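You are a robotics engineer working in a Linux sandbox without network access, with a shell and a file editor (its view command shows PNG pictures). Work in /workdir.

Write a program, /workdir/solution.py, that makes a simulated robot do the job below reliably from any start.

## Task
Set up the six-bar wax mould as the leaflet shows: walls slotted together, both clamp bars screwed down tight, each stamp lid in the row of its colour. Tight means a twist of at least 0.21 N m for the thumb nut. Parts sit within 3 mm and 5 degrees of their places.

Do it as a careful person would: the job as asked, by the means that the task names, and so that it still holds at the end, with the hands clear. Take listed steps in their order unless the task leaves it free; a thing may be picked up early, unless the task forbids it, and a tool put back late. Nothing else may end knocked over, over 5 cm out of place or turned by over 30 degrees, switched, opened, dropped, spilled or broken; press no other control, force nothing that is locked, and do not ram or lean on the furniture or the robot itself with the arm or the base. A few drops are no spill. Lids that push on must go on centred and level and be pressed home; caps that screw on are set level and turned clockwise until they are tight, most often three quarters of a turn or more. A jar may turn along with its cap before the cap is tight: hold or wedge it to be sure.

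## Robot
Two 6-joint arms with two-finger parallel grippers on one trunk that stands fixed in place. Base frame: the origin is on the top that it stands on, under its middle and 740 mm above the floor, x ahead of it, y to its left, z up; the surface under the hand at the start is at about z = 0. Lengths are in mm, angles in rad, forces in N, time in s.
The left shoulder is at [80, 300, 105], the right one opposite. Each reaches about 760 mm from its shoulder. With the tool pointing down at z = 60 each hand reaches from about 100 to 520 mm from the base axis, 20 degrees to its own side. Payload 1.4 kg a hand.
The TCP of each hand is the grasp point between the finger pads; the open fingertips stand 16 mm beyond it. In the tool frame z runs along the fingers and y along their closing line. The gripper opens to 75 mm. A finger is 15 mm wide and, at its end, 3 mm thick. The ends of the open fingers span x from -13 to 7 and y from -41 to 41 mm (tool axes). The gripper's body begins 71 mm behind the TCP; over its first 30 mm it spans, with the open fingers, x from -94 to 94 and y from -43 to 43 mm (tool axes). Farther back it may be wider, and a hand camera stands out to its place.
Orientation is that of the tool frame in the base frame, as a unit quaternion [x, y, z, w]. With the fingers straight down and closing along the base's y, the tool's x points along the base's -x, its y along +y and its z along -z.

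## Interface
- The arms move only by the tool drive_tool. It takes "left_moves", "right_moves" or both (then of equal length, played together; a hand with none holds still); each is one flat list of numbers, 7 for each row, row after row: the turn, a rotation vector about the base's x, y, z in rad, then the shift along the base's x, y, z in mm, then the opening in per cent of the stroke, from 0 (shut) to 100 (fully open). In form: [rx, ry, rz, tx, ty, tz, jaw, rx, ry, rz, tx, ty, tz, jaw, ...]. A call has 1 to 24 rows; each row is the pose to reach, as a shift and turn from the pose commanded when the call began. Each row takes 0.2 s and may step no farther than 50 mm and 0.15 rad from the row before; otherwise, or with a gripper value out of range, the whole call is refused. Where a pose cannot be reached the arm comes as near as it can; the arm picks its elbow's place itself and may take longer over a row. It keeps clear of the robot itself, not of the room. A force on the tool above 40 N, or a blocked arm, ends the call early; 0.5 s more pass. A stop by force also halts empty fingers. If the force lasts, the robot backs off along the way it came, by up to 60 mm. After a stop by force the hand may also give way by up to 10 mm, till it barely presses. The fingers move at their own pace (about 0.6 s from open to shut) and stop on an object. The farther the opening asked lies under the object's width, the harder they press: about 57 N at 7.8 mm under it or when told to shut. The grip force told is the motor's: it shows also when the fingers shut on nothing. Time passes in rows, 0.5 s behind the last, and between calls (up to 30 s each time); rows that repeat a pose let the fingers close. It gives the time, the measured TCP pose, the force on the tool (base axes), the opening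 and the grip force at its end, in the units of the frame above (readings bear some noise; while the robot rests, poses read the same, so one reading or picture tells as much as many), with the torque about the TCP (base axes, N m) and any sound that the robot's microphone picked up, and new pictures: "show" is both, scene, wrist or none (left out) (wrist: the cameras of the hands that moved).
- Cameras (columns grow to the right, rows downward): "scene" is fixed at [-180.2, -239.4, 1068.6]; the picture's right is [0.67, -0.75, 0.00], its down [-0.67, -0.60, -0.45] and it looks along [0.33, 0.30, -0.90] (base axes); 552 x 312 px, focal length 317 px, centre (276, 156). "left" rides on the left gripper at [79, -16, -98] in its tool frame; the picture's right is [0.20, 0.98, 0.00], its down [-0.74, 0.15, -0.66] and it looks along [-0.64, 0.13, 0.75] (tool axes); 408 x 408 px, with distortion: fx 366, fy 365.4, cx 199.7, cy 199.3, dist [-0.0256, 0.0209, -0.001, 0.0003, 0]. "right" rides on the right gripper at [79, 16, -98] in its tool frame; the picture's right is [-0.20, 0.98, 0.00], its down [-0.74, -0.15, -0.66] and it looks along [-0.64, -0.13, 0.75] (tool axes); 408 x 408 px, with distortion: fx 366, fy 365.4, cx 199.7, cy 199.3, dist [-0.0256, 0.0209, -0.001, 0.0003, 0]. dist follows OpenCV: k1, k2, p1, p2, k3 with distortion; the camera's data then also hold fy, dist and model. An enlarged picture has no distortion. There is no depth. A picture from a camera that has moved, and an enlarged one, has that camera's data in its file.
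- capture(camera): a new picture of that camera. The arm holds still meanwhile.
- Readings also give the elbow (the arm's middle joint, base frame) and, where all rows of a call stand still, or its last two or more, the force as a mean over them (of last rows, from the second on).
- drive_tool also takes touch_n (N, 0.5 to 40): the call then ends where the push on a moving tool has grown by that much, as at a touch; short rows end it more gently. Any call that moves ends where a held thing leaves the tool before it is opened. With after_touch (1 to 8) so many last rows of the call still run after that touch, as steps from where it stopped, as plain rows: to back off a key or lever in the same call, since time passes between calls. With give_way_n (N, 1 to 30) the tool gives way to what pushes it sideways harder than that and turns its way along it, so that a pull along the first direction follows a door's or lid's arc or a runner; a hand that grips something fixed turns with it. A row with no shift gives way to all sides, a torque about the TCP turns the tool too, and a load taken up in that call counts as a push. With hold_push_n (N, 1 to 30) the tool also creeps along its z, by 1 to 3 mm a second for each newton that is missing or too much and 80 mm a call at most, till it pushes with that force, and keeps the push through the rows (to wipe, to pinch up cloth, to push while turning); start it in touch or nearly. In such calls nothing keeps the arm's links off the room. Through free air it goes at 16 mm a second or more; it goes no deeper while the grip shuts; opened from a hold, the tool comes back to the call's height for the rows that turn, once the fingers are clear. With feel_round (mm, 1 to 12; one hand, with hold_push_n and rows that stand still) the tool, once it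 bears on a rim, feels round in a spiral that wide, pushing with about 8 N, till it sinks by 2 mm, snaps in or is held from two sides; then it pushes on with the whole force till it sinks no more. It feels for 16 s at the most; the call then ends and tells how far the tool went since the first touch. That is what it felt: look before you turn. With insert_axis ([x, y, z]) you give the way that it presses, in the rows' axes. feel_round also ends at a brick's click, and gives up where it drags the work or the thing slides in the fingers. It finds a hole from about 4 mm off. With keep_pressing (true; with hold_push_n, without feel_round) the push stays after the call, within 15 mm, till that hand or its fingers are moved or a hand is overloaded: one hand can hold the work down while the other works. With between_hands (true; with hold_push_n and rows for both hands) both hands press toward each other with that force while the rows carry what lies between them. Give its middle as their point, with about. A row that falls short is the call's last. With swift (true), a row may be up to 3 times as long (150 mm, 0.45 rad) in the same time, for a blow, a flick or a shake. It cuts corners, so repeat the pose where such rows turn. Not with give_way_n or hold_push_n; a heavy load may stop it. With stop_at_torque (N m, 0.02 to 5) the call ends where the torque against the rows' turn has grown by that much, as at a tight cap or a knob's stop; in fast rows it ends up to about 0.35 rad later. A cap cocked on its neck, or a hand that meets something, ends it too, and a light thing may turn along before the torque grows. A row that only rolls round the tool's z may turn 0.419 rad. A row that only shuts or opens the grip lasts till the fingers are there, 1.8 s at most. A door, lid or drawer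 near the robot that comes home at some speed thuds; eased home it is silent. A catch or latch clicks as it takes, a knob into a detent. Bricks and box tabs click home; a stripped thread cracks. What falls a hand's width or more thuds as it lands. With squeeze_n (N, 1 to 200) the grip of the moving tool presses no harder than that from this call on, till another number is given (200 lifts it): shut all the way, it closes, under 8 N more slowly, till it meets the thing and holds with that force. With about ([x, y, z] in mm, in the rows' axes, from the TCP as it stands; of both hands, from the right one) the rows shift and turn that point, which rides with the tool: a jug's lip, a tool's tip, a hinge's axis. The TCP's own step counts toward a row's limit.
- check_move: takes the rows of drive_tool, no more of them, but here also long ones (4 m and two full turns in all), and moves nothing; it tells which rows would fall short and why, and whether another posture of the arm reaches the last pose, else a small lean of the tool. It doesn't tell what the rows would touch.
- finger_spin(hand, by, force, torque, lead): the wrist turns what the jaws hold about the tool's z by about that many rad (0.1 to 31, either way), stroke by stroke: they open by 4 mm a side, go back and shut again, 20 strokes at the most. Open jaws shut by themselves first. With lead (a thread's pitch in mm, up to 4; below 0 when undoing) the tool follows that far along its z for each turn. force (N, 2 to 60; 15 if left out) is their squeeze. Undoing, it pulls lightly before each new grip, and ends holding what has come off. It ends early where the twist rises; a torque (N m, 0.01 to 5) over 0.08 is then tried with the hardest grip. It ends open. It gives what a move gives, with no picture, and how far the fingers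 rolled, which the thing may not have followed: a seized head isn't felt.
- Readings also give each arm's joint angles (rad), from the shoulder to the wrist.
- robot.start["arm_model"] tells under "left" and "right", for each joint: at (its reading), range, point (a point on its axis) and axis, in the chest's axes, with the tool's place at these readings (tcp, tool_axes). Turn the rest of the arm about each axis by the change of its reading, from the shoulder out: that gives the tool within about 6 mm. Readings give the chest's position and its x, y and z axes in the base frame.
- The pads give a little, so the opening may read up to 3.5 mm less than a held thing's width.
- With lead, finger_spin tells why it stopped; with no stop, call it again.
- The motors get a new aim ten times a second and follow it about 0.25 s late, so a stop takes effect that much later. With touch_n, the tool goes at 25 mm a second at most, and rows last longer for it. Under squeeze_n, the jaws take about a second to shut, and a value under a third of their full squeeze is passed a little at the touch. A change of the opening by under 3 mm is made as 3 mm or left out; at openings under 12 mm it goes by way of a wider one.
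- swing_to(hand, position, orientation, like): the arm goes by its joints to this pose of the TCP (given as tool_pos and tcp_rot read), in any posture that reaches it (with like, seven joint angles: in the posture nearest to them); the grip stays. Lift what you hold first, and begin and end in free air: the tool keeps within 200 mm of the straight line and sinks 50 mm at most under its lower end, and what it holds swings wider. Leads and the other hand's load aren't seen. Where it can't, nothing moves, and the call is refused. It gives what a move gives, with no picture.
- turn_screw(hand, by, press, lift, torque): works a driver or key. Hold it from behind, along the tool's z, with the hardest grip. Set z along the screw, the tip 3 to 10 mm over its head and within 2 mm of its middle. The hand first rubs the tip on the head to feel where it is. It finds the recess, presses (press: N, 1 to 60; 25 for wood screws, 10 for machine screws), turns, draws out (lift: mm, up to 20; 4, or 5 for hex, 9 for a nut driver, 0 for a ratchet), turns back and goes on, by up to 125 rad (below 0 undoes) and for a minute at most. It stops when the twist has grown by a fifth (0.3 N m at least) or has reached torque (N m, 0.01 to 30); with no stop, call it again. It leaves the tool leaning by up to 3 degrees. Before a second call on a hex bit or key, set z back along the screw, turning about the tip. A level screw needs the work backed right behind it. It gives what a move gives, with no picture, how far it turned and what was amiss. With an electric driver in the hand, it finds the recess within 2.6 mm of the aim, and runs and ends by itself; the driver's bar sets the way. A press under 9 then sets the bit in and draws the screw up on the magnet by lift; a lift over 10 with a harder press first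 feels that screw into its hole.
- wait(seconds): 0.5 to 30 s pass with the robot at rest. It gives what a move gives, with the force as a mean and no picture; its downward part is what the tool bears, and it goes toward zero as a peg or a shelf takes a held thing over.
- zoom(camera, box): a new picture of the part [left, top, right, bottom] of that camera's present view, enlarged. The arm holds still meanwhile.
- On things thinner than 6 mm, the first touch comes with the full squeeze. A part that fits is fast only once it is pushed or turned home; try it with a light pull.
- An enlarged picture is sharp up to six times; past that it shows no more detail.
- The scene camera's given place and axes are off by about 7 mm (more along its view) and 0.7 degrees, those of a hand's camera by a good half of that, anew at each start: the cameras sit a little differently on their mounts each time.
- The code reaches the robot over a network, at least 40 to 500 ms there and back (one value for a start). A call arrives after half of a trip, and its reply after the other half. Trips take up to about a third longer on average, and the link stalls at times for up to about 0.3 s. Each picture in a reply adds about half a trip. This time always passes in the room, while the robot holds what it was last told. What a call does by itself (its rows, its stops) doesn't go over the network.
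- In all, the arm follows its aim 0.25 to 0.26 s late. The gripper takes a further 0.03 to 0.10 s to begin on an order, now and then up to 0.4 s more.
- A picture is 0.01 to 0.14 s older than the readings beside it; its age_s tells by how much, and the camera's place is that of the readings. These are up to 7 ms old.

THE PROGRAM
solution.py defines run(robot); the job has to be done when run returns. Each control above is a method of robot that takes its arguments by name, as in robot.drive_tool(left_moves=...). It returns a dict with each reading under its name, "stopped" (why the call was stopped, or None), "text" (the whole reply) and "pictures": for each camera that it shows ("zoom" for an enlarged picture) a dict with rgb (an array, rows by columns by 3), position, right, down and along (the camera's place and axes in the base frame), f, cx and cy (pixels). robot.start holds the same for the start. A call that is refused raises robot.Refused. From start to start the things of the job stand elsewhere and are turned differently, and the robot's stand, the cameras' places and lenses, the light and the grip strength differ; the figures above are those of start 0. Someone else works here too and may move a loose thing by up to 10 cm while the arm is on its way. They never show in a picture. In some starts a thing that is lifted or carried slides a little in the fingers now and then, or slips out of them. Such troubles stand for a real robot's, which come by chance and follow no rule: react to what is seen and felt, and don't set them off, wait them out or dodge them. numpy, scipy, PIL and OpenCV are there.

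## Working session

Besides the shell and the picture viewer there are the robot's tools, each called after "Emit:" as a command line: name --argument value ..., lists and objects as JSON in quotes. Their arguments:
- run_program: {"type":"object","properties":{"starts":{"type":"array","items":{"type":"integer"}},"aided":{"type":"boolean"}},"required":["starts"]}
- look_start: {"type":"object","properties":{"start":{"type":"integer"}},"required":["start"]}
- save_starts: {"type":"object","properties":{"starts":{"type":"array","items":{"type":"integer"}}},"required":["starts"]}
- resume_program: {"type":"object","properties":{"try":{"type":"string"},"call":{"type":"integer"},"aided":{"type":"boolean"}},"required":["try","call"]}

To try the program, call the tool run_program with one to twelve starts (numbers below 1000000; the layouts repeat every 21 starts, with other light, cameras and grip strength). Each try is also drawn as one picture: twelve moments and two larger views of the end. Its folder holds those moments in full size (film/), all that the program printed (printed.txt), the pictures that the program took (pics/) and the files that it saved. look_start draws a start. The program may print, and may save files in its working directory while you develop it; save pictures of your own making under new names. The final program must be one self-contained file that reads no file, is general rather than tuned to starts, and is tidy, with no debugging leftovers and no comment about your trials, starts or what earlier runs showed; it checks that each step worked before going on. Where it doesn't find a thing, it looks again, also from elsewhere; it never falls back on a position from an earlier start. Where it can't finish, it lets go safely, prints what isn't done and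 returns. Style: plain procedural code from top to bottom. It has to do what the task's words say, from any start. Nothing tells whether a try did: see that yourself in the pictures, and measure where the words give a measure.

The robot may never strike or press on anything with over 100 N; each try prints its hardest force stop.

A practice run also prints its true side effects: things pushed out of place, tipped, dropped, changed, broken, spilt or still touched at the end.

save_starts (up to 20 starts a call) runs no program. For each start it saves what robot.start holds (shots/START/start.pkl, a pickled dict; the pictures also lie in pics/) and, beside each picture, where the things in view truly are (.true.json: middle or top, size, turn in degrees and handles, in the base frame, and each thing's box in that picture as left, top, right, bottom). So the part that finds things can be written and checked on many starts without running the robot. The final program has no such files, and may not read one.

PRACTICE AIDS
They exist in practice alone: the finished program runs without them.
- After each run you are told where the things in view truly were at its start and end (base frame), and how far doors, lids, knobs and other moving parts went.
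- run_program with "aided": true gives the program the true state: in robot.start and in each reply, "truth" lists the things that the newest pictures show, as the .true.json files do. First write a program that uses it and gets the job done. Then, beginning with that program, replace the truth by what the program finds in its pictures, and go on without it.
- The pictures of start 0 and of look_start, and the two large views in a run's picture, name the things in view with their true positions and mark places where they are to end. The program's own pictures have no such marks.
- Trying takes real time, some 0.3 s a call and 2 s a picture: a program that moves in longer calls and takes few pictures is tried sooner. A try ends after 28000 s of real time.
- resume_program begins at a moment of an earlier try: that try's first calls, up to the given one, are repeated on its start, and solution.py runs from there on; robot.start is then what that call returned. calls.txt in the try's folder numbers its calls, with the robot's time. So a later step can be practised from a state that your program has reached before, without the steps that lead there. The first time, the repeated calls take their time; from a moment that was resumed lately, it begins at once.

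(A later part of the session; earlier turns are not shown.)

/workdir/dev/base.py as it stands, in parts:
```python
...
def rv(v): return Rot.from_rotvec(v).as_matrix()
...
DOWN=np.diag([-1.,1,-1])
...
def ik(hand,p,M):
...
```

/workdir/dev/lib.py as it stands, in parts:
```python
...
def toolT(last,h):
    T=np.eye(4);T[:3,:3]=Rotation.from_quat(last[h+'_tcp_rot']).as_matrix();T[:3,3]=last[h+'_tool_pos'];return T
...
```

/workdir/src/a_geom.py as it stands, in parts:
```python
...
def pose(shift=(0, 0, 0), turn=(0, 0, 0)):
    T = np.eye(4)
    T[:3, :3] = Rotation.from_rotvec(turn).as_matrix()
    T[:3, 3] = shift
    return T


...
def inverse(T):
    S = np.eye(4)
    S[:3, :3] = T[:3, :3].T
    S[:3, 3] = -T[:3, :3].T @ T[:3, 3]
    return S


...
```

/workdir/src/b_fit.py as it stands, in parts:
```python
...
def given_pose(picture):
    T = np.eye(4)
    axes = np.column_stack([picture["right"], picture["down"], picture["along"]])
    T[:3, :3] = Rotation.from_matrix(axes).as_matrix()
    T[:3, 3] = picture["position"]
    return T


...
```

```bash
cd /workdir; cat src/c_models.py dev/base.py dev/lib.py
```

```text
# ---------------------------------------------------------------- models of the parts

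def edge(start, end, face_a=UP, face_b=UP, rounded=False):
    """Sample points of one edge, with the normals of the two faces that meet there."""
    start, end = np.array(start, float), np.array(end, float)
    length = np.linalg.norm(end - start)
    margin = 0.7 if length > 4 else 0.0
    count = max(int(length / 0.7), 1)
    step = (end - start) * (1 - 2 * margin / length) / count
    points = start + (end - start) * margin / length + step * (np.arange(count)[:, None] + 0.5)
    return {"points": points, "along": np.tile(step, (count, 1)), "round": np.full(count, rounded),
            "faces": np.tile(np.array([face_a, face_b], float), (count, 1, 1)), "solids": []}


def solid(corners, shrink=0.25):
    """A convex piece that hides what lies behind it."""
    planes = np.unique(ConvexHull(corners).equations.round(5), axis=0) + [0, 0, 0, shrink]
    return {"points": np.zeros((0, 3)), "along": np.zeros((0, 3)), "round": np.zeros(0, bool),
            "faces": np.zeros((0, 2, 3)), "solids": [planes]}


def corners_of(xs, ys, zs):
    return np.array([(x, y, z) for x in xs for y in ys for z in zs], float)


def block(xs, ys, zs):
    return solid(corners_of(xs, ys, zs))


def join(pieces):
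    model = {key: np.concatenate([piece[key] for piece in pieces]) for key in ("points", "along", "round", "faces")}
    model["solids"] = [planes for piece in pieces for planes in piece["solids"]]
    return model


def placed(model, T):
    turn = T[:3, :3].T
    solids = [np.column_stack([p[:, :3] @ turn, p[:, 3] - p[:, :3] @ turn @ T[:3, 3]]) for p in model["solids"]]
    return {"points": carry(T, model["points"]), "along": model["along"] @ turn, "round": model["round"],
            "faces": model["faces"] @ turn, "solids": solids}


def prism(outline, low, high, rounded=False, rims=(True, True), sides=True):
    """The edges of an upright prism on an anticlockwise outline; a clockwise one makes a hole."""
    outline = np.array(outline, float)
    ahead = np.roll(outline, -1, axis=0)
    normals = np.cross(np.pad(ahead - outline, ((0, 0), (0, 1))), UP)
    pieces = []
    for z, cap, wanted in zip((low, high), (-UP, UP), rims):
        if wanted:
            pieces += [edge([*a, z], [*b, z], normal, cap) for a, b, normal in zip(outline, ahead, normals)]
    if sides:
        pieces += [edge([*a, low], [*a, high], normals[k - 1], normals[k], rounded) for k, a in enumerate(outline)]
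    return join(pieces)


def oblong(half_x, half_y, x=0.0, y=0.0):
    return np.array([(-1, -1), (1, -1), (1, 1), (-1, 1)]) * [half_x, half_y] + [x, y]


def circle(radius, x=0.0, y=0.0, count=40):
    angles = np.arange(count) * 2 * np.pi / count
    return np.column_stack([x + radius * np.cos(angles), y + radius * np.sin(angles)])


def drawn(outline, z):
    """An outline on a level face."""
    return join([edge([*a, z], [*b, z]) for a, b in zip(outline, np.roll(outline, -1, axis=0))])


def peg(radius, low, high, x=0.0, y=0.0, rims=(True, True)):
    body = [(*point, z) for point in circle(radius, x, y, 10) for z in (low, high)]
    return join([prism(circle(radius, x, y), low, high, True, rims), solid(body)])


PLATE_TOP, GROOVE_FLOOR, WALL_TOP, BAR_SEAT, NUT_SEAT, STUD_TOP = 16.0, 10.0, 44.0, 38.0, 50.0, 64.0
GROOVES, NOTCHES, STUDS = (-63.0, 0.0, 63.0), (-135.0, -45.0, 45.0, 135.0), (-78.0, 78.0)
ROWS, LABEL_X = (-90.0, 0.0, 90.0), -100.3


def plate_model():
    half_x, half_y, slot_x, slot_y = 109.5, 164.7, 4.4, 151.4
    pieces = [prism(oblong(half_x, half_y), 0, PLATE_TOP)]
    for x in GROOVES:
        slot = oblong(slot_x, slot_y, x)
        pieces += [prism(slot[::-1], GROOVE_FLOOR, PLATE_TOP, rims=(False, True), sides=False), drawn(slot, GROOVE_FLOOR)]
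    banks = [-half_x] + [x + side for x in GROOVES for side in (-slot_x, slot_x)] + [half_x]
    pieces += [block(banks[k:k + 2], (-half_y, half_y), (0, PLATE_TOP)) for k in (0, 2, 4, 6)]
    pieces += [block((-half_x, half_x), (s * slot_y, s * half_y), (0, PLATE_TOP)) for s in (-1, 1)]
    pieces += [drawn(oblong(7.6, 34.9, LABEL_X, y), PLATE_TOP) for y in ROWS]
    pieces += [peg(3.8, PLATE_TOP, STUD_TOP - 0.5, x, 0, (False, True)) for x in STUDS]
    pieces += [peg(4.8, PLATE_TOP, PLATE_TOP + 1.5, x, y, (False, True)) for x, y in oblong(99, 155)]
    return join(pieces)


def notched(notches):
    """Corners of a wall's notches as (place along the wall, depth)."""
    return [(x + side, depth) for x in notches
            for side, depth in ((-6.4, 0), (-4.4, 2.5), (-4.4, 14.5), (4.4, 14.5), (4.4, 2.5), (6.4, 0))]


def wall_model(outline, blocks):
    edges = placed(prism(outline, -4, 4), pose(turn=(np.pi / 2, 0, 0)))
    return join([edges] + [block(xs, (-4, 4), zs) for xs, zs in blocks])


def long_wall_model():
    outline = [(-151, 0), (151, 0), (151, 34)] + [(x, 34 - d) for x, d in notched(NOTCHES)[::-1]] + [(-151, 34)]
    teeth = [-151] + [x + side for x in NOTCHES for side in (-4.4, 4.4)] + [151]
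    model = wall_model(outline, [((-151, 151), (0, 19.5))])
    tops = [np.vstack([corners_of((a, b), (-4, 4), (19, 31.5)), corners_of((a + 2, b - 2), (-4, 4), (34,))])
            for a, b in zip(teeth[::2], teeth[1::2])]
    return join([model] + [solid(top) for top in tops])


def short_wall_model():
    outline = [(-89, 0)] + notched(GROOVES) + [(89, 0), (89, 22), (67.4, 22), (67.4, 28), (-67.4, 28), (-67.4, 22), (-89, 22)]
    teeth = [-89] + [x + side for x in GROOVES for side in (-4.4, 4.4)] + [89]
    model = wall_model(outline, [((-89, 89), (14.5, 22)), ((-67.4, 67.4), (21, 28))])
    feet = [np.vstack([corners_of((a, b), (-4, 4), (2.5, 15)), corners_of((a + 2, b - 2), (-4, 4), (0,))])
            for a, b in zip(teeth[::2], teeth[1::2])]
    return join([model] + [solid(foot) for foot in feet])


def bar_model():
    return join([prism(oblong(147, 10), 0, 12), drawn(circle(5.0), 12), block((-147, 147), (-10, 10), (0, 12))])


def nut_model():
    return join([peg(13.7, 0, 16.5), drawn(circle(4.8), 17)])


def lid_model():
    return join([prism(oblong(43.5, 30), 5, 10), block((-43.5, 43.5), (-30, 30), (5, 10)), peg(9, 10, 31.5)])


MODELS = {"plate": plate_model(), "long wall": long_wall_model(), "short wall": short_wall_model(),
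          "bar": bar_model(), "nut": nut_model(), "lid": lid_model()}

import numpy as np, pickle, os
from scipy.spatial.transform import Rotation as Rot
np.set_printoptions(precision=2,suppress=True,linewidth=170)
def rv(v): return Rot.from_rotvec(v).as_matrix()
def vr(M): return Rot.from_matrix(M).as_rotvec()
DOWN=np.diag([-1.,1,-1])
def att(head,tilt=0,roll=0):
    return rv([0,0,np.radians(head)])@rv([np.radians(roll),0,0])@rv([0,-np.radians(tilt),0])@DOWN
def ik(hand,p,M):
    s=1 if hand=='left' else -1
    W=np.asarray(p,float)-44*M[:,0]-166.3*M[:,2]-[60,300*s,105]
    a=np.arctan2(W[1],W[0]); er=np.array([np.cos(a),np.sin(a),0]); et=np.array([-np.sin(a),np.cos(a),0])
    z=M[:,2]; lean=np.arctan2(z@er,-z[2]); side=np.arcsin(z@et)
    r=np.hypot(W[0],W[1])-74*np.sin(lean)-20; h=W[2]+74*np.cos(lean)
    d=np.hypot(r,h)
    if d>516: return None,516-d
    up=np.arctan2(h,r)+np.arccos(np.clip((264**2+d*d-252.24**2)/(2*264*d),-1,1))
    fo=np.arctan2(h-264*np.sin(up),r-264*np.cos(up))
    q2=np.pi/2-up; q4=np.pi/2+0.2402-fo-q2; q5=np.pi-lean-q2-q4
    f0=er*np.cos(lean)+np.array([0,0,np.sin(lean)])
    roll=np.arctan2((-M[:,0])@np.cross(-z,f0),(-M[:,0])@f0)
    return np.array([-s*a,q2,0,q4,q5,np.pi/2+s*side,s*roll]),516-d
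class Dev:
    def __init__(s,robot):
        s.r=robot; s.log=[('start',{},robot.start)]; s.last=dict(robot.start)
        s.jaw={'left':100,'right':100}
    def call(s,name,**k):
        o=getattr(s.r,name)(**k); s.log.append((name,k,o))
        for a,b in o.items():
            if b is not None: s.last[a]=b
        if o.get('stopped'): print(len(s.log)-1,'STOPPED',o['stopped'])
        return o
    def pose(s,h): return np.array(s.last[h+'_tool_pos']),Rot.from_quat(s.last[h+'_tcp_rot']).as_matrix()
    def rel(s,h,dp,dr=(0,0,0),jaw=None,step=40,rstep=0.13,hold=0,**k):
        if jaw is not None: s.jaw[h]=jaw
        dp=np.array(dp,float);dr=np.array(dr,float)
        n=int(max(1,np.ceil(np.linalg.norm(dp)/step),np.ceil(np.linalg.norm(dr)/rstep)))
        rows=[]
        for i in list(range(1,n+1))+[n]*hold: rows+=list(dr*i/n)+list(dp*i/n)+[s.jaw[h]]
        k.setdefault('show','none')
        return s.call('drive_tool',**{h+'_moves':[float(x) for x in rows]},**k)
    def go(s,h,p,M,n=1,**k):
        for i in range(n):
            a,A=s.pose(h); s.rel(h,np.array(p)-a,vr(M@A.T),**k)
            a,A=s.pose(h); print(len(s.log)-1,h,'err',a-p,np.degrees(vr(A@M.T)),'F',s.last[h+'_wrist_force'],'q',s.last[h+'_joint angles'])
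    def save(s,f='log.pkl'): pickle.dump(s.log,open(f,'wb'))
if __name__=='__main__':
    print(ik('left',[397.2, 294.9, 108.9],Rot.from_quat([-0.001, 1.0, -0.003, -0.008]).as_matrix()))
    for s in (2,3):
        d=pickle.load(open(f'/workdir/shots/{s}/start.pkl','rb'))
        for h in ('left','right'):
            print(ik(h,d[h+'_tool_pos'],Rot.from_quat(d[h+'_tcp_rot']).as_matrix()),d[h+'_joint angles'],d[h+'_tcp_rot'])
    for p,hd,t in [((380,300,200),0,0),((380,300,200),0,-10),((380,300,200),0,10),((300,300,200),0,0),((350,300,250),0,0),((463,0,70),-90,25),((463,0,30),-90,20),((478,0,55),-36,30)]:
        print(p,hd,t,ik('left',p,att(hd,t)))
import sys,glob,pickle
for _f in sorted(glob.glob('/workdir/src/*.py')): exec(compile(open(_f).read(),_f,'exec'))
np.set_printoptions(precision=2,suppress=True,linewidth=170)
def draw(view,bodies,scale=2,spacing=5,cols=((0,255,255),(255,0,255),(255,255,0),(0,255,0))):
    im=cv2.resize(view['rgb'][:,:,::-1],None,fx=scale,fy=scale,interpolation=cv2.INTER_CUBIC)
    for k,(m,T) in enumerate(bodies):
        idx,P,al=edge_points(view,m,T,[b for j,b in enumerate(bodies) if j!=k],spacing)
        for u in (project(view,P)+.5)*scale-.5:
            cv2.circle(im,(int(round(u[0]*16)),int(round(u[1]*16))),12,cols[k%len(cols)],-1,cv2.LINE_AA,4)
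    return im
def sheet(ims,cols,out='/workdir/tmp/a.png',scale=1):
    if scale!=1: ims=[cv2.resize(i,None,fx=scale,fy=scale,interpolation=cv2.INTER_AREA) for i in ims]
    h=max(i.shape[0] for i in ims); w=max(i.shape[1] for i in ims); rows=(len(ims)+cols-1)//cols
    M=np.zeros((rows*h,cols*w,3),np.uint8)
    for k,i in enumerate(ims): M[k//cols*h:k//cols*h+i.shape[0],k%cols*w:k%cols*w+i.shape[1]]=i
    cv2.imwrite(out,M)
def label(im,t):
    cv2.putText(im,t,(4,16),0,0.55,(0,0,0),3); cv2.putText(im,t,(4,16),0,0.55,(255,255,255),1); return im
def shots(run):
    log=pickle.load(open(f'/workdir/runs/{run}/log.pkl','rb')); last={}; out=[]
    for i,(n,k,o) in enumerate(log):
        last={**last,**{a:b for a,b in o.items() if a!='pictures' and b is not None}}
        for c,p in (o.get('pictures') or {}).items():
            out.append(dict(i=i,cam=k.get('camera',c),zoom=c=='zoom',pic=p,last=last))
    return out
def toolT(last,h):
    T=np.eye(4);T[:3,:3]=Rotation.from_quat(last[h+'_tcp_rot']).as_matrix();T[:3,3]=last[h+'_tool_pos'];return T
def rough_fingers(op,m=2):
    pcs=[]
    for s in (1,-1):
        h=op/2
        def ring(z,x0,x1,t): return [(x,s*y,z) for x in (x0-m,x1+m) for y in (h-m,h+t+m)]
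        pcs+=[solid(ring(16+m,-5,5,3)+ring(-8,-14,7,7)),solid(ring(-8,-14,7,7)+ring(-55,-70,10,28))]
    pcs.append(block((-94,14),(-48,48),(-110,-58)))
    return join(pcs)
def measure(items,build,P0,free,names,iters=4,others=lambda i:[],fixed_sigma=(3,1)):
    """items: list of [view, T]; refine geometry params jointly (Schur complement)."""
    P=np.array(P0,float)
    for it in range(iters):
        M=build(P); dM=[]
        for k in free:
            Q=P.copy(); Q[k]+=1e-4; N=build(Q)
            if len(N['points'])!=len(M['points']): Q[k]-=2e-4; N=build(Q); dM.append((M['points']-N['points'])/1e-4)
            else: dM.append((N['points']-M['points'])/1e-4)
        dM=np.stack(dM,-1); H=np.eye(len(free))*1e-2; g=np.zeros(len(free)); mets=[]
        for i,item in enumerate(items):
            vs,T=item
            r=fit(vs,M,T,doubt(T,T,[fixed_sigma[0]/3]*3,[fixed_sigma[1]/3]*3),others(i)); item[1]=T=r['T']; mets.append(r['met'])
            A=[];b=[];w=[]
            for v in vs:
                mv,pl,st,idx=edge_search(v,M,T,others(i),6,4)
                sh=st*np.exp(-.5*(pl/(2.5 if it<iters-2 else 1.2))**2); sh/=sh.sum(1,keepdims=True)+.08
                A.append(np.hstack([mv,np.einsum('ni,nik->nk',mv[:,:3]@T[:3,:3],dM[idx])])); b.append((sh*pl).sum(1)); w.append(sh.sum(1))
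            A=np.vstack(A);b=np.concatenate(b);w=np.concatenate(w)
            h=(A.T*w)@A; q=A.T@b; S=np.linalg.solve(h[:6,:6]+1e-3*np.eye(6),h[:6,6:])
            H+=h[6:,6:]-h[6:,:6]@S; g+=q[6:]-S.T@q[:6]
        P[free]+=np.linalg.solve(H,g)
        print('%.3f'%np.mean(mets),' '.join('%s=%.2f'%(names[k],P[k]) for k in free))
    return P
```

View /workdir/start0/pics/000_scene.png

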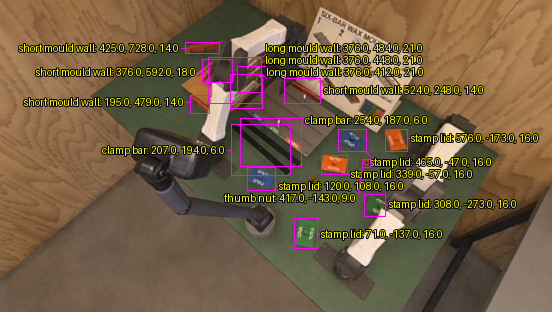

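```bash
cd /workdir; cat tmp/lst.py; python3 tmp/lst.py 2>&1 | head -120; cat tmp/mm.py; ls runs/010_start11 | head -20; cat runs/010_start11/printed.txt | tail -30
```

```text
import json,glob
for s in [21,22,23,34,39]:
    T={}
    for c in ['scene','left','right']:
        for t in json.load(open(f'shots/{s}/pics/000_{c}.true.json'))['things']:
            T[(t['name'],tuple(t['centre']))]=t
    print('---',s)
    for n in ['long mould wall','short mould wall','clamp bar','stamp lid','thumb nut']:
        print(' ',n[:11],' '.join('(%d,%d,%d|%d%s)'%(*t['centre'],t['yaw'],'' if t['tilt']==0 else ' t%d'%t['tilt']) for k,t in T.items() if k[0]==n))
    for k,t in T.items():
        if k[0] not in ['long mould wall','short mould wall','clamp bar','stamp lid','thumb nut']: print('  ',t)
--- 21
  long mould  (376,412,21|0) (376,448,21|0) (376,484,21|0)
  short mould (195,479,14|90) (524,248,14|-86) (376,592,18|0) (425,728,14|-38)
  clamp bar (207,194,6|-92) (254,187,6|-90)
  stamp lid (465,-47,16|-87) (120,108,16|-74) (308,-273,16|102) (71,-137,16|-152) (339,-57,16|-62) (576,-173,16|-131)
  thumb nut (417,-143,9|167)
--- 22
  long mould  (376,212,21|0) (376,248,21|0) (376,284,21|0)
  short mould (376,320,18|0) (376,356,18|0) (304,490,14|-155) (376,428,18|0)
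  clamp bar (113,40,6|97) (225,31,6|-88)
  stamp lid (485,-266,16|-89) (441,-428,16|63) (221,-476,16|85) (175,-173,16|-11) (405,-294,16|-95) (582,-349,16|72)
  thumb nut (230,-260,9|-27)
--- 23
  long mould  (376,412,21|0) (376,448,21|0) (376,484,21|0)
  short mould (376,520,18|0) (334,374,14|-178) (468,714,14|32) (376,628,18|0)
  clamp bar (162,313,6|98) (251,155,6|101)
  stamp lid (281,-281,16|-79) (141,-92,16|75) (296,-135,16|2) (468,-89,16|-26) (405,-217,16|-66)
  thumb nut (365,-62,9|174) (109,72,9|-163)
--- 34
  long mould  (326,362,21|0) (326,398,21|0) (326,434,21|0)
  short mould (326,470,18|0) (326,506,18|0) (326,542,18|0) (170,633,14|-143)
  clamp bar (148,162,6|-86) (205,172,6|-90)
  stamp lid (458,-129,16|146) (37,-125,16|135) (333,-358,16|-166) (336,-100,16|179) (199,-122,16|-151) (467,-300,16|15)
  thumb nut (130,-25,9|-113)
--- 39
  long mould  (376,512,21|0) (376,548,21|0) (376,584,21|0)
  short mould (376,620,18|0) (464,842,14|131) (376,692,18|0) (376,728,18|0)
  clamp bar (126,467,6|-175) (254,237,6|95)
  stamp lid (511,-16,16|6) (231,-161,16|-156) (353,-154,16|-73) (230,-13,16|-38) (134,126,16|-109) (644,-59,16|139)
  thumb nut (339,25,9|130)
import sys,cv2,numpy as np
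out=sys.argv[1]; cols=int(sys.argv[2]); sc=float(sys.argv[3]); fs=sys.argv[4:]
ims=[cv2.imread(f) for f in fs]
ims=[cv2.resize(i,None,fx=sc,fy=sc,interpolation=cv2.INTER_CUBIC if sc>1 else cv2.INTER_AREA) for i in ims]
h=max(i.shape[0] for i in ims); w=max(i.shape[1] for i in ims)
rows=(len(ims)+cols-1)//cols
M=np.zeros((rows*h,cols*w,3),np.uint8)
for k,i in enumerate(ims):
    cv2.putText(i,fs[k].split('/')[-1][:-4],(3,12),0,0.45,(0,255,255),1)
    M[k//cols*h:k//cols*h+i.shape[0],k%cols*w:k%cols*w+i.shape[1]]=i
cv2.imwrite(out,M)
calls.txt
film
film.png
log.pkl
pics
printed.txt
solution.py
1 right err [ 1.1  1.7 -1.9] [ 0.32  0.56 -0.09] F [1.4, 1.2, 0.2] q [-0.023, 0.152, 0.0, 1.571, 1.428, 1.566, -0.545]
2 left err [-1.4  6.1  1.7] [ 0.29 -0.2   0.82] F [-5.4, 3.0, -3.0] q [0.539, 0.48, 0.0, 1.185, 1.323, 1.494, -0.487]
3 left err [ 0.8 -0.2  3.6] [ 0.08 -0.13 -0.22] F [-1.8, 0.6, 0.6] q [0.651, 0.55, 0.0, 1.197, 1.152, 1.271, -0.888]
4 left err [ 1.9 -1.9  1.8] [-0.25 -0.46 -0.24] F [-0.3, 1.2, 1.2] q [0.651, 0.552, 0.0, 1.204, 1.138, 1.269, -0.887]
```

```bash
cd /workdir; cat > tmp/t9.py <<'E'
import sys; sys.path.insert(0,'dev')
from base import *
log=pickle.load(open('runs/010_start11/log.pkl','rb'))
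h='left'
p=np.array([400,300,120.]);M=DOWN.copy()
def jac(p,M):
    q0,_=ik(h,p,M); J=[]
    for k in range(6):
        d=np.zeros(6);d[k]=1e-3 if k<3 else 1e-6
        J.append((ik(h,p+d[:3],rv(d[3:])@M)[0]-q0)[[0,1,3,4,5,6]]/d[k])
    return np.linalg.inv(np.array(J).T)
print({k:v for k,v in log[0][2].items() if k.startswith('left')})
qp=None;n=0
for i,(nm,k,o) in enumerate(log):
    if nm=='drive_tool' and h+'_moves' in k:
        r=np.array(k[h+'_moves']).reshape(-1,7)[-1]; p=p+r[3:6]; M=rv(r[:3])@M
    if h+'_tool_pos' in o and o[h+'_tool_pos'] is not None:
        a=np.array(o[h+'_tool_pos']);A=Rot.from_quat(o[h+'_tcp_rot']).as_matrix()
        q=ik(h,a,A)[0][[0,1,3,4,5,6]]; qc=ik(h,p,M)[0][[0,1,3,4,5,6]]
        J=jac(a,A); F=np.array(o[h+'_wrist_force']);m=np.array(o[h+'_moment'])
        tau=J[:3].T@F/1000+J[3:].T@m
        if n<70: print('%3d'%i,'dq',np.round(1000*(q-qp)) if qp is not None else '','e',np.round(1000*(qc-q)),'tau',tau)
        qp=q;n+=1
E
python3 tmp/t9.py
```

```text
{'left_tool_pos': [396.9, 294.6, 112.1], 'left_tcp_rot': [-0.001, 1.0, -0.004, -0.009], 'left_wrist_force': [-1.2, -0.1, -0.5], 'left_moment': [-0.04, -0.01, 0.0], 'left_opening': 75.0, 'left_grasp_force': 0.1, 'left_joint angles': [0.01, 0.442, 0.0, 1.339, 1.379, 1.562, 0.012], 'left_elbow': [193.0, 299.1, 344.1]}
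  0 dq  e [-10.  -3. -30.  15.   8. -12.] tau [ 0.04  0.14  0.37  0.25 -0.06  0.  ]
  1 dq [ 1.  0. -0. -0. -0.  1.] e [-11.  -3. -30.  15.   8. -13.] tau [-0.06 -0.41 -0.47 -0.15 -0.01 -0.02]
  2 dq [ 529.   37. -153.  -57.  -68. -500.] e [ -8.   1. -27.   8. -11. -21.] tau [-0.07  0.96  2.04  1.52  0.    0.23]
  3 dq [ 110.   72.   10. -167. -225. -401.] e [-12.  -1.  -7.  -3. -20. -18.] tau [ 0.28 -0.24  0.25  0.43 -0.05  0.09]
  4 dq [  1.  -1.  10. -17.  -1.   1.] e [-13.  -4.   5.  -3. -21. -15.] tau [-0.37 -0.48 -0.1   0.22  0.16  0.05]
  8 dq [  3.   2.   9. -11.  -2.   2.] e [-16.  -6.  -4.   8. -19. -16.] tau [-0.49  0.14  0.08  0.01  0.2  -0.01]
 11 dq [ 0.  2. -4.  4.  0. -2.] e [-16.  -8.  -0.   4. -20. -15.] tau [-0.26  0.25  0.54  0.43  0.14  0.04]
 12 dq [-0.  3. -3.  2.  0. -0.] e [-17.  -7.  -3.   5. -20. -16.] tau [ 0.2   0.01  0.77  0.84 -0.05  0.17]
 14 dq [-1.  1.  1. -2. -2. -1.] e [-17.  -4. -10.   9. -18. -16.] tau [ 0.64  0.49  1.24  0.98 -0.17  0.19]
 16 dq [ -2.   8. -11.   3.  -0.   1.] e [-17.  -9.  -5.   8. -18. -19.] tau [ 0.18  0.1   0.62  0.6  -0.06  0.12]
 18 dq [ 0.  3. -6.  5.  2. -3.] e [-19.  -8.  -6.   6. -21. -17.] tau [ 0.27  1.05  1.79  1.25 -0.03  0.23]
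 20 dq [ 1.  0. -0. -2. -0.  1.] e [-21.  -4. -11.  11. -21. -20.] tau [ 0.39  0.6   1.42  1.12 -0.11  0.19]
 22 dq [ -2.   8. -11.   6.  -0.  -2.] e [-21.  -8.  -6.   8. -21. -19.] tau [-0.11  0.56  1.47  1.22  0.09  0.14]
 24 dq [ -1.   5. -10.   4.  -0.  -0.] e [-21.  -9.  -2.   7. -21. -20.] tau [ 0.32  0.82  1.7   1.3  -0.08  0.28]
 26 dq [-0. -2.  4. -4.  1. -3.] e [-22.  -3. -13.  13. -23. -18.] tau [ 0.35  0.95  1.69  1.2  -0.06  0.18]
 28 dq [ -1.   9. -13.   6.   0.  -1.] e [-23.  -8.  -6.  10. -23. -18.] tau [ 0.26  1.07  2.24  1.74 -0.01  0.31]
 30 dq [-0.  5. -5. -0. -0. -0.] e [-24.  -9.  -7.  13. -23. -20.] tau [ 0.38  1.14  2.    1.43 -0.07  0.27]
 32 dq [ 0. -0. -0.  0.  0.  0.] e [-23. -13.  -1.  10. -23. -19.] tau [ 0.25  0.68  1.01  0.64 -0.02  0.07]
 34 dq [-1. -2.  3. -3. -3. -2.] e [-21. -15.   2.  10. -20. -16.] tau [ 0.45 -0.11  0.34  0.44 -0.13  0.13]
 36 dq [ 1.  3. -6.  7.  1.  2.] e [-20. -22.  15.   0. -21. -16.] tau [-0.04 -0.04 -0.1  -0.08  0.06 -0.01]
 38 dq [-1. -0.  0.  0. -0. -1.] e [-18. -26.  21.  -3. -20. -14.] tau [ 0.17  0.1  -0.47 -0.58 -0.03 -0.05]
 40 dq [ 1. -2. 13. -4. -3.  0.] e [-17. -28.  14.  -1. -17. -12.] tau [-0.27 -1.03 -1.4  -0.87  0.11 -0.09]
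 42 dq [ 0. -0.  9. -3.  1.  2.] e [-16. -32.  11.  -1. -17. -13.] tau [ 0.04 -0.46 -1.1  -0.89 -0.01 -0.1 ]
 44 dq [ 1.  1.  6. -0. -1. -1.] e [-16. -36.  12.  -3. -16. -10.] tau [-0.17 -0.64 -1.34 -1.03  0.05 -0.12]
 46 dq [ 2. -3.  5. -3.  0.  2.] e [-16. -37.  12.  -3. -16. -11.] tau [-0.31 -0.58 -1.67 -1.4   0.13 -0.26]
 48 dq [ 0. -4. 10. -2.  0. -1.] e [-15. -37.   9.  -4. -16.  -9.] tau [ 0.19 -0.66 -1.51 -1.16 -0.07 -0.16]
 50 dq [ 1. -5.  8. -5. -0.  1.] e [-14. -36.   7.  -1. -16.  -8.] tau [-0.03 -0.38 -1.28 -1.11  0.01 -0.16]
 52 dq [-0. -5.  6.  0. -2. -1.] e [-13. -34.   7.  -4. -13.  -5.] tau [-0.4  -0.48 -1.38 -1.16  0.17 -0.2 ]
 54 dq [0. 0. 0. 0. 0. 0.] e [-11. -38.  12.  -6. -13.  -4.] tau [-0.5  -0.37 -1.25 -1.08  0.2  -0.22]
 56 dq [ 1. -4.  4. -1.  0.  1.] e [-11. -38.  14.  -8. -13.  -4.] tau [-0.32 -0.7  -1.51 -1.16  0.1  -0.24]
 58 dq [ 1. -7. 13. -9.  2.  2.] e [-11. -34.   7.  -2. -15.  -5.] tau [-0.43 -0.38 -1.6  -1.45  0.17 -0.25]
 60 dq [ 2.  2.  0.  0. -1.  0.] e [-11. -40.  12.  -4. -13.  -4.] tau [-0.05 -0.53 -1.54 -1.29  0.05 -0.19]
 62 dq [ 0. -9. 11. -4. -1.  1.] e [-10. -35.   7.  -2. -12.  -3.] tau [-0.3  -0.32 -1.4  -1.27  0.17 -0.21]
 64 dq [-1.  0.  1. -1.  0.  0.] e [-10. -31.   0.   1. -12.  -5.] tau [0.01 0.39 0.85 0.66 0.02 0.1 ]
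 66 dq [ 1. -2.  2. -3. -0.  1.] e [-12. -25.  -8.   6. -13.  -7.] tau [ 0.15  0.48  0.57  0.3   0.   -0.  ]
 68 dq [-1.  1. -4.  1. -0. -0.] e [-13. -23.  -9.   7. -13.  -8.] tau [ 0.28  0.57  0.95  0.63 -0.04  0.09]
 70 dq [ 0.  1. -1.  1.  0.  0.] e [-15. -20. -14.   9. -13. -10.] tau [0.15 0.51 0.84 0.55 0.02 0.05]
 72 dq [-0.  0. -4. -0.  1.  0.] e [-16. -16. -15.  12. -15. -11.] tau [0.07 0.76 1.11 0.67 0.03 0.09]
 74 dq [ -2.   0. -13.   3.  -2.  -1.] e [-15. -12.  -8.  11. -14. -11.] tau [ 0.54  0.75  1.62  1.21 -0.16  0.2 ]
 76 dq [-0. -0.  0. -0.  2.  1.] e [-17. -15.  -5.  11. -16. -14.] tau [0.04 0.53 0.9  0.65 0.07 0.1 ]
 78 dq [-0.  2. -4.  2. -0. -0.] e [-18. -19.   3.   8. -16. -16.] tau [-0.04  0.19  0.15  0.05  0.05  0.01]
 80 dq [-1. -0.  0. -0. -0. -1.] e [-19. -21.   7.   7. -17. -17.] tau [ 0.63 -0.04 -0.1  -0.05 -0.22  0.05]
 82 dq [-0. -1.  4. -1.  1.  1.] e [-21. -23.   6.   7. -18. -20.] tau [ 0.33 -0.53 -0.91 -0.61 -0.11 -0.01]
 84 dq [-2. -2.  3. -2. -1. -2.] e [-21. -23.   7.   9. -17. -20.] tau [ 0.15 -0.27 -0.52 -0.38 -0.03 -0.01]
 86 dq [-1.  0.  8.  0.  1.  1.] e [-22. -25.   3.   8. -19. -23.] tau [ 0.3  -0.34 -1.19 -1.01 -0.1  -0.05]
 88 dq [-1.  2.  3.  2. -2. -4.] e [-23. -30.   4.   5. -18. -21.] tau [ 0.3  -0.28 -1.03 -0.87 -0.15 -0.01]
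 90 dq [-4. -0.  3.  1. -1. -4.] e [-21. -32.   4.   4. -18. -19.] tau [ 0.29  0.15 -0.11 -0.21 -0.06  0.03]
 92 dq [-1.  1. -1.  1. -0. -1.] e [-22. -35.   9.   3. -18. -20.] tau [-0.06  0.07 -0.47 -0.51  0.05 -0.01]
 94 dq [ 0.  1. -1.  2.  0. -0.] e [-24. -38.  14.  -0. -18. -22.] tau [ 0.33 -0.68 -1.13 -0.74 -0.11 -0.03]
 96 dq [-0. -0.  0. -0. -0. -0.] e [-22. -36.  10.   0. -18. -19.] tau [ 0.5  -0.61 -1.34 -1.   -0.21 -0.02]
 98 dq [ 1. -0.  0. -0.  0.  1.] e [-21. -33.   6.   1. -18. -18.] tau [-0.27 -0.23 -0.74 -0.63  0.08 -0.03]
100 dq [0. 0. 0. 0. 0. 0.] e [-19. -30.   3.   2. -17. -16.] tau [ 0.19  0.02 -0.65 -0.69 -0.01 -0.1 ]
102 dq [-0. -2.  3. -2. -0. -0.] e [-16. -26.  -4.   5. -16. -14.] tau [ 0.31 -0.18 -0.6  -0.51 -0.04 -0.03]
104 dq [ 2.  0.  0. -1.  0.  2.] e [-16. -24.  -8.   7. -16. -14.] tau [-0.04  0.03  0.25  0.23  0.07  0.03]
106 dq [ 2.  0. -5.  0.  2.  1.] e [-16. -21.  -7.   7. -17. -13.] tau [ 0.69  0.77  1.16  0.72 -0.19  0.15]
108 dq [ 0.  1. -2. -0. -2. -1.] e [-15. -19.  -9.   8. -15. -10.] tau [-0.31  0.79  1.14  0.67  0.23  0.05]
110 dq [ 2. -2. -2. -3.  1.  1.] e [-14. -15. -10.  12. -16.  -9.] tau [0.09 0.78 1.48 1.03 0.03 0.11]
112 dq [  1.   3. -11.   4.  -1.  -1.] e [-13. -15.  -4.   8. -15.  -6.] tau [-0.2   1.06  1.59  0.99  0.17  0.07]
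114 dq [  0.   2. -10.   4.  -1.  -1.] e [-12. -15.   2.   5. -14.  -4.] tau [0.12 0.65 1.51 1.16 0.03 0.13]
116 dq [ 2. -1.  2. -1.  1.  2.] e [-12. -11.  -3.   8. -14.  -4.] tau [ 0.39  0.98  1.87  1.35 -0.03  0.17]
118 dq [ 0. -2.  3. -3. -0.  1.] e [-11.  -7. -10.  11. -13.  -3.] tau [ 0.32  0.57  1.28  1.   -0.06  0.08]
120 dq [  3.   5. -10.   6.  -1.   3.] e [-12.  -9.  -4.   6. -12.  -4.] tau [-0.37  0.44  1.46  1.25  0.18  0.11]
122 dq [ 0.  4. -3. -2.  0.  0.] e [-10. -11.  -5.   8. -11.  -2.] tau [0.12 0.54 1.26 0.98 0.02 0.07]
124 dq [ 1. -1. -0. -2.  0.  3.] e [-10.  -7.  -9.  11. -11.  -4.] tau [-0.11  0.88  1.57  1.09  0.11  0.1 ]
126 dq [ 2.  7. -9.  4.  1.  0.] e [-10. -11.  -4.   8. -11.  -2.] tau [0.14 0.78 1.63 1.21 0.02 0.11]
128 dq [-0.  0. -1.  1. -0. -0.] e [-12. -14.   1.   6. -11.  -4.] tau [-0.15  0.37  0.4   0.18  0.13 -0.04]
130 dq [-0.  0. -0.  0. -0. -0.] e [-13. -17.   5.   5. -12.  -5.] tau [-0.07 -0.16 -0.11 -0.03  0.05 -0.05]
132 dq [ 0. -0.  1. -0.  0.  0.] e [-15. -19.   8.   5. -12.  -7.] tau [-0.29 -0.59 -0.5  -0.18  0.11 -0.03]
134 dq [ 0. -3.  9. -5.  2.  2.] e [-17. -18.   3.   9. -15. -12.] tau [ 0.03 -0.75 -1.21 -0.85 -0.03 -0.16]
136 dq [-1. -0.  1. -0.  0.  0.] e [-18. -21.   6.   8. -16. -14.] tau [-0.18 -0.42 -0.88 -0.69  0.07 -0.11]
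```

```bash
cd /workdir; cat > src/d_kin.py <<'E'


# ---------------------------------------------------------------- the arms' geometry

HANDS = ("left", "right")
SIDE = {"left": 1.0, "right": -1.0}
UPPER_ARM, FOREARM, CRANK, WRIST, OFFSET, HAND = 264.0, 252.24, 0.2402, 74.0, 44.0, 166.3
LOWEST = np.array([-2.5, -1.45, 0.10, -1.46, -1.45, -1.98])
HIGHEST = np.array([2.5, 2.0, 2.95, 1.46, 1.45, 1.98])
DOWN = np.diag([-1.0, 1.0, -1.0, 1.0])


def foot(hand):
    return np.array([60.0, 300.0 * SIDE[hand], 105.0])


def links(hand, q):
    """Shoulder, elbow and the two wrist points, and the tool's pose, at these joint angles."""
    out, across = np.array([np.cos(q[0]), np.sin(q[0]), 0]), np.array([-np.sin(q[0]), np.cos(q[0]), 0])
    slope, lean = np.pi / 2 + CRANK - q[1] - q[2], np.pi - q[1] - q[2] - q[3]
    shoulder = foot(hand) + 20 * out
    elbow = shoulder + UPPER_ARM * (np.sin(q[1]) * out + np.cos(q[1]) * UP)
    wrist = elbow + FOREARM * (np.cos(slope) * out + np.sin(slope) * UP)
    down, ahead = np.sin(lean) * out - np.cos(lean) * UP, np.cos(lean) * out + np.sin(lean) * UP
    knuckle = wrist + WRIST * down
    z = np.cos(q[4]) * down + np.sin(q[4]) * across
    aside = np.cos(q[4]) * across - np.sin(q[4]) * down
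    x = -np.cos(q[5]) * ahead - np.sin(q[5]) * aside
    T = np.eye(4)
    T[:3] = np.array([x, np.cos(q[5]) * aside - np.sin(q[5]) * ahead, z, knuckle + OFFSET * x + HAND * z]).T
    return np.array([shoulder, elbow, wrist, knuckle]), T


def tool_at(hand, q):
    return links(hand, q)[1]


def joints_for(hand, T):
    """The joint angles for a tool pose, and the length by which the arm could stretch farther."""
    x, z = T[:3, 0], T[:3, 2]
    knuckle = T[:3, 3] - OFFSET * x - HAND * z - foot(hand)
    swing = np.arctan2(knuckle[1], knuckle[0])
    out, across = np.array([np.cos(swing), np.sin(swing), 0]), np.array([-np.sin(swing), np.cos(swing), 0])
    lean, side = np.arctan2(z @ out, -z[2]), np.arcsin(np.clip(z @ across, -1, 1))
    far, high = knuckle @ out - WRIST * np.sin(lean) - 20, knuckle[2] + WRIST * np.cos(lean)
    span = np.hypot(far, high)
    rise = np.arctan2(high, far) + np.arccos(np.clip((UPPER_ARM ** 2 + span ** 2 - FOREARM ** 2) / (2 * UPPER_ARM * span), -1, 1))
    slope = np.arctan2(high - UPPER_ARM * np.sin(rise), far - UPPER_ARM * np.cos(rise))
    down, ahead = np.sin(lean) * out - np.cos(lean) * UP, np.cos(lean) * out + np.sin(lean) * UP
    roll = np.arctan2(-x @ (np.cos(side) * across - np.sin(side) * down), -x @ ahead)
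    q = np.array([swing, np.pi / 2 - rise, CRANK + rise - slope, np.pi / 2 - CRANK + slope - lean, side, roll])
    return q, UPPER_ARM + FOREARM - span


def joints_read(hand, angles):
    s = SIDE[hand]
    return np.array([-s * angles[0], angles[1], angles[3], angles[4], s * (angles[5] - np.pi / 2), s * angles[6]])


def attitude(heading, tilt=0.0, bank=0.0):
    """The tool pointing down, with its fingers leaning by tilt toward the heading and by bank across it."""
    return pose(turn=(0, 0, heading)) @ pose(turn=(bank, 0, 0)) @ pose(turn=(0, -tilt, 0)) @ DOWN


def jacobian(hand, q):
    T = tool_at(hand, q)
    return np.column_stack([gap(T, tool_at(hand, q + step)) / 1e-5 for step in np.eye(6) * 1e-5])
E
cat > tmp/t10.py <<'E'
import sys; sys.path.insert(0,'dev')
from lib import *
import glob
E=[]
for f in ['runs/009_start11','runs/009_start7','runs/010_start11']:
    log=pickle.load(open(f+'/log.pkl','rb'))
    for nm,k,o in log:
        for h in HANDS:
            if o.get(h+'_tool_pos') is not None:
                q=joints_read(h,o[h+'_joint angles']); T=toolT(o,h)
                g=gap(tool_at(h,q),T); g[3:]*=1000
                assert np.abs(joints_for(h,tool_at(h,q))[0]-q).max()<1e-6
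                E.append(np.r_[g,h=='left'])
    E=np.array(E)
    for s in (0,1): print(f,s,E[E[:,6]==s].mean(0),E[E[:,6]==s].std(0))
    E=[]
    print(log[0][2]['chest position'],log[0][2]['chest axes'])
print(log[0][2].keys()); print(log[0][2]['pictures']['left'].keys())
for s in range(0,40,6):
    d=pickle.load(open(f'shots/{s}/start.pkl','rb'))
    for h in HANDS:
        C=inverse(toolT(d,h))@given_pose(d['pictures'][h]); p=d['pictures'][h]
        print(s,h,C[:3,3],np.degrees(Rotation.from_matrix(C[:3,:3]).as_rotvec()),p['f'],p['cx'],p['cy'],gap(tool_at(h,joints_read(h,d[h+'_joint angles'])),toolT(d,h))[:3])
E
python3 tmp/t10.py
```

```text
runs/009_start11 0 [ 0.09 -0.    0.1   0.02 -0.54 -0.27  0.  ] [0.27 0.19 0.26 1.05 1.24 1.19 0.  ]
runs/009_start11 1 [-0.03 -0.01  0.05 -0.02  0.1   0.28  1.  ] [0.24 0.18 0.24 1.23 0.93 0.97 0.  ]
[0.1, 0.1, 104.8] [[1.0, 0.0, 0.0], [0.0, 1.0, 0.0], [0.0, 0.0, 1.0]]
runs/009_start7 0 [-0.04  0.07  0.07  0.32  0.5  -0.14  0.  ] [0.2  0.27 0.22 1.23 1.07 1.08 0.  ]
runs/009_start7 1 [ 0.06  0.03  0.1  -0.08 -0.24 -0.22  1.  ] [0.21 0.22 0.25 1.13 1.17 1.29 0.  ]
[-0.1, -0.1, 105.1] [[1.0, 0.0, 0.0], [0.0, 1.0, 0.0], [0.0, 0.0, 1.0]]
runs/010_start11 0 [ 0.03 -0.13  0.12 -0.16 -0.35  0.17  0.  ] [0.17 0.16 0.23 1.02 1.09 0.87 0.  ]
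runs/010_start11 1 [-0.01 -0.08  0.08 -0.25  0.   -0.36  1.  ] [0.27 0.27 0.3  1.09 1.2  1.08 0.  ]
[0.1, 0.1, 104.8] [[1.0, 0.0, 0.0], [0.0, 1.0, 0.0], [0.0, 0.0, 1.0]]
dict_keys(['stopped', 'text', 'time_s', 'left_tool_pos', 'left_tcp_rot', 'left_wrist_force', 'left_moment', 'left_opening', 'left_grasp_force', 'left_joint angles', 'left_elbow', 'right_tool_pos', 'right_tcp_rot', 'right_wrist_force', 'right_moment', 'right_opening', 'right_grasp_force', 'right_joint angles', 'right_elbow', 'chest position', 'chest axes', 'pictures', 'arm_model'])
dict_keys(['position', 'right', 'down', 'along', 'f', 'cx', 'cy', 'fy', 'dist', 'model', 'age_s', 'rgb'])
0 left [ 78.31 -16.64 -97.86] [-34.29 -28.01  74.6 ] 366.0 199.7 199.3 [ 0.04 -0.07  0.27]
0 right [ 78.35  15.23 -97.43] [-29.42 -36.21  96.71] 366.0 199.7 199.3 [-0.27  0.04 -0.02]
6 left [ 78.2  -16.23 -97.33] [-34.41 -28.    74.58] 366.0 199.7 199.3 [-0.09  0.23  0.34]
6 right [ 77.62  15.38 -97.22] [-29.61 -36.1   96.79] 366.0 199.7 199.3 [-0.52  0.37 -0.45]
12 left [ 78.5  -17.13 -97.42] [-34.29 -27.92  74.68] 366.0 199.7 199.3 [-0.08 -0.1   0.13]
12 right [ 79.58  15.13 -97.  ] [-29.43 -36.16  96.76] 366.0 199.7 199.3 [-0.18  0.04  0.07]
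18 left [ 77.91 -16.53 -97.54] [-34.33 -27.88  74.78] 366.0 199.7 199.3 [-0.24 -0.15  0.12]
18 right [ 78.17  15.03 -96.95] [-29.5  -36.11  96.89] 366.0 199.7 199.3 [ 0.33 -0.06  0.32]
24 left [ 78.47 -16.62 -97.66] [-34.36 -27.83  74.64] 366.0 199.7 199.3 [-0.12 -0.12 -0.16]
24 right [ 78.54  15.33 -97.15] [-29.48 -36.17  96.72] 366.0 199.7 199.3 [-0.65  0.3  -0.21]
30 left [ 79.31 -16.13 -97.46] [-34.36 -28.06  74.69] 366.0 199.7 199.3 [-0.42 -0.36 -0.05]
30 right [ 79.04  17.28 -96.64] [-29.59 -36.19  96.91] 366.0 199.7 199.3 [-0.02  0.13  0.19]
36 left [ 78.01 -17.03 -97.49] [-34.35 -27.84  74.62] 366.0 199.7 199.3 [-0.27  0.04  0.27]
36 right [ 79.24  15.09 -96.77] [-29.55 -36.25  96.76] 366.0 199.7 199.3 [ 0.16  0.17 -0.08]
```

```bash
cd /workdir; cat > solution.py <<'E'
import sys; sys.path.insert(0,'/workdir/dev')
from lib import *
def run(robot):
    rng=np.random.default_rng(1); out=[]
    b=np.array([5,12,7,5,5,7])*1e-3
    for h,poses in (('left',[(400,200,110,0,0),(440,0,110,-80,25),(200,200,110,-90,0)]),('right',[(400,-100,110,30,0),(300,-300,110,-60,20)])):
        q=joints_read(h,robot.start[h+'_joint angles']); aim=q.copy(); s=np.zeros(6)
        def drive(path):
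            nonlocal aim,q
            A=tool_at(h,aim); rows=[]
            for p in path:
                g=gap(A,tool_at(h,p)); rows+=[*g[3:],*g[:3],100]
            o=robot.drive_tool(**{h+'_moves':[float(x) for x in rows]},show='none')
            aim=path[-1]; q=joints_read(h,o[h+'_joint angles']); return o
        for x,y,z,hd,t in poses:
            qt=joints_for(h,pose((x,y,z))@attitude(hd*DEG,t*DEG))[0]
            s=np.sign(qt-q)*b
            drive([aim+(qt+s-aim)*k/22 for k in range(1,23)]+[qt+s]*2)
            print(h,'arrive',1000*(q-qt))
            aim=q+s
            for k in range(60):
                d=rng.uniform(1,14,6)*1e-3*rng.choice([-1,1],6)*(rng.random(6)<0.7)
                d=np.where(np.abs(q+d-qt)>0.03,-d,d)
                s1=np.where(d!=0,np.sign(d)*b,s)
                q0=q.copy(); a0=aim.copy()
                o=drive([aim+d+s1-s]); q1=q.copy()
                o=robot.wait(seconds=0.5); q=joints_read(h,o[h+'_joint angles'])
                out.append((h,x,d,s.copy(),s1,aim-a0,q1-q0,q-q0,aim-q))
                s=s1
        qt=joints_for(h,pose((300,300*SIDE[h],150))@attitude(0))[0]
        drive([aim+(qt-aim)*k/22 for k in range(1,23)])
    pickle.dump(out,open('steps.pkl','wb'))
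E
```

```text
(no output)
```

Emit:
run_program --starts '[11,7]' --aided true

```text
start 11: the program ran to its end; ended at 635 s after 607 calls; force stops 0; side effects: none; picture: runs/011_start11/film.png
truly, at the start (base frame, mm): long mould wall middle [376.0, 212.0, 21.0], turned 0.0 degrees; long mould wall middle [376.0, 248.0, 21.0], turned 0.0 degrees; long mould wall middle [376.0, 284.0, 21.0], turned 0.0 degrees; short mould wall middle [346.0, 503.0, 14.0], turned -144.0 degrees; short mould wall middle [376.0, 356.0, 18.0], turned 0.0 degrees; short mould wall middle [376.0, 392.0, 18.0], turned 0.0 degrees; short mould wall middle [376.0, 428.0, 18.0], turned 0.0 degrees; clamp bar middle [109.0, 67.0, 6.0], turned -98.0 degrees; clamp bar middle [221.0, -10.0, 6.0], turned -103.0 degrees; stamp lid middle [498.0, -257.0, 16.0], turned -98.0 degrees; stamp lid middle [244.0, -432.0, 16.0], turned 156.0 degrees; stamp lid middle [486.0, -500.0, 16.0], turned -20.0 degrees; stamp lid middle [254.0, -243.0, 16.0], turned 14.0 degrees; stamp lid middle [407.0, -236.0, 16.0], turned -82.0 degrees; stamp lid middle [368.0, -369.0, 16.0], turned -42.0 degrees; thumb nut middle [116.0, -184.0, 9.0], turned 134.0 degrees
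truly, at the end (base frame, mm): long mould wall middle [376.0, 212.0, 21.0], turned 0.0 degrees; long mould wall middle [376.0, 248.0, 21.0], turned 0.0 degrees; long mould wall middle [376.0, 284.0, 21.0], turned 0.0 degrees; short mould wall middle [346.0, 503.0, 14.0], turned -144.0 degrees; short mould wall middle [376.0, 356.0, 18.0], turned 0.0 degrees; short mould wall middle [376.0, 392.0, 18.0], turned 0.0 degrees; short mould wall middle [376.0, 428.0, 18.0], turned 0.0 degrees; clamp bar middle [109.0, 67.0, 6.0], turned -98.0 degrees; clamp bar middle [221.0, -10.0, 6.0], turned -103.0 degrees; stamp lid middle [498.0, -257.0, 16.0], turned -98.0 degrees; stamp lid middle [244.0, -432.0, 16.0], turned 156.0 degrees; stamp lid middle [486.0, -500.0, 16.0], turned -20.0 degrees; stamp lid middle [254.0, -243.0, 16.0], turned 14.0 degrees; stamp lid middle [407.0, -236.0, 16.0], turned -82.0 degrees; stamp lid middle [368.0, -369.0, 16.0], turned -42.0 degrees; thumb nut middle [116.0, -184.0, 9.0], turned 134.0 degrees
left arrive [-0.24 -3.76  6.16  1.   -1.8  -4.76]
left arrive [  1.48  10.47 -16.84   3.3    0.39   5.76]
left arrive [ 7.48 -5.75 -4.56  6.71 -4.8  -8.69]
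right arrive [  0.09   0.55   1.92 -18.07  -0.2    0.31]
right arrive [-36.85 -13.16  35.09 -16.49  34.36  20.63]

start 7: the program ran to its end; ended at 645 s after 607 calls; force stops 0; side effects: none; picture: runs/011_start7/film.png
truly, at the start (base frame, mm): long mould wall middle [376.0, 212.0, 21.0], turned 0.0 degrees; long mould wall middle [376.0, 248.0, 21.0], turned 0.0 degrees; long mould wall middle [376.0, 284.0, 21.0], turned 0.0 degrees; short mould wall middle [484.0, 503.0, 14.0], turned 173.0 degrees; short mould wall middle [376.0, 356.0, 18.0], turned 0.0 degrees; short mould wall middle [376.0, 392.0, 18.0], turned 0.0 degrees; short mould wall middle [376.0, 428.0, 18.0], turned 0.0 degrees; clamp bar middle [177.0, 27.0, 6.0], turned -90.0 degrees; clamp bar middle [245.0, 2.0, 6.0], turned -93.0 degrees; stamp lid middle [303.0, -252.0, 16.0], turned 63.0 degrees; stamp lid middle [187.0, -395.0, 16.0], turned 67.0 degrees; stamp lid middle [375.0, -374.0, 16.0], turned -76.0 degrees; stamp lid middle [148.0, -203.0, 16.0], turned 2.0 degrees; stamp lid middle [460.0, -259.0, 16.0], turned -30.0 degrees; stamp lid middle [549.0, -398.0, 16.0], turned -26.0 degrees; thumb nut middle [53.0, -81.0, 9.0], turned 24.0 degrees
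truly, at the end (base frame, mm): long mould wall middle [376.0, 212.0, 21.0], turned 0.0 degrees; long mould wall middle [376.0, 248.0, 21.0], turned 0.0 degrees; long mould wall middle [376.0, 284.0, 21.0], turned 0.0 degrees; short mould wall middle [484.0, 503.0, 14.0], turned 173.0 degrees; short mould wall middle [376.0, 356.0, 18.0], turned 0.0 degrees; short mould wall middle [376.0, 392.0, 18.0], turned 0.0 degrees; short mould wall middle [376.0, 428.0, 18.0], turned 0.0 degrees; clamp bar middle [177.0, 27.0, 6.0], turned -90.0 degrees; clamp bar middle [245.0, 2.0, 6.0], turned -93.0 degrees; stamp lid middle [303.0, -252.0, 16.0], turned 63.0 degrees; stamp lid middle [187.0, -395.0, 16.0], turned 67.0 degrees; stamp lid middle [375.0, -374.0, 16.0], turned -76.0 degrees; stamp lid middle [148.0, -203.0, 16.0], turned 2.0 degrees; stamp lid middle [460.0, -259.0, 16.0], turned -30.0 degrees; stamp lid middle [549.0, -398.0, 16.0], turned -26.0 degrees; thumb nut middle [303.0, -367.0, 9.0], turned 84.0 degrees
left arrive [-0.24 -0.76 10.16 -2.   -1.8   2.24]
left arrive [-0.52  1.47 -2.84  3.3  -2.61 -1.24]
left arrive [ 14.48  -5.75 -11.56   1.71  -4.8  -17.69]
right arrive [ 1.09  2.55  1.92  0.93 -0.2   4.31]
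right arrive [-22.85  -5.16  -5.91  -9.49 -15.64  30.63]
```

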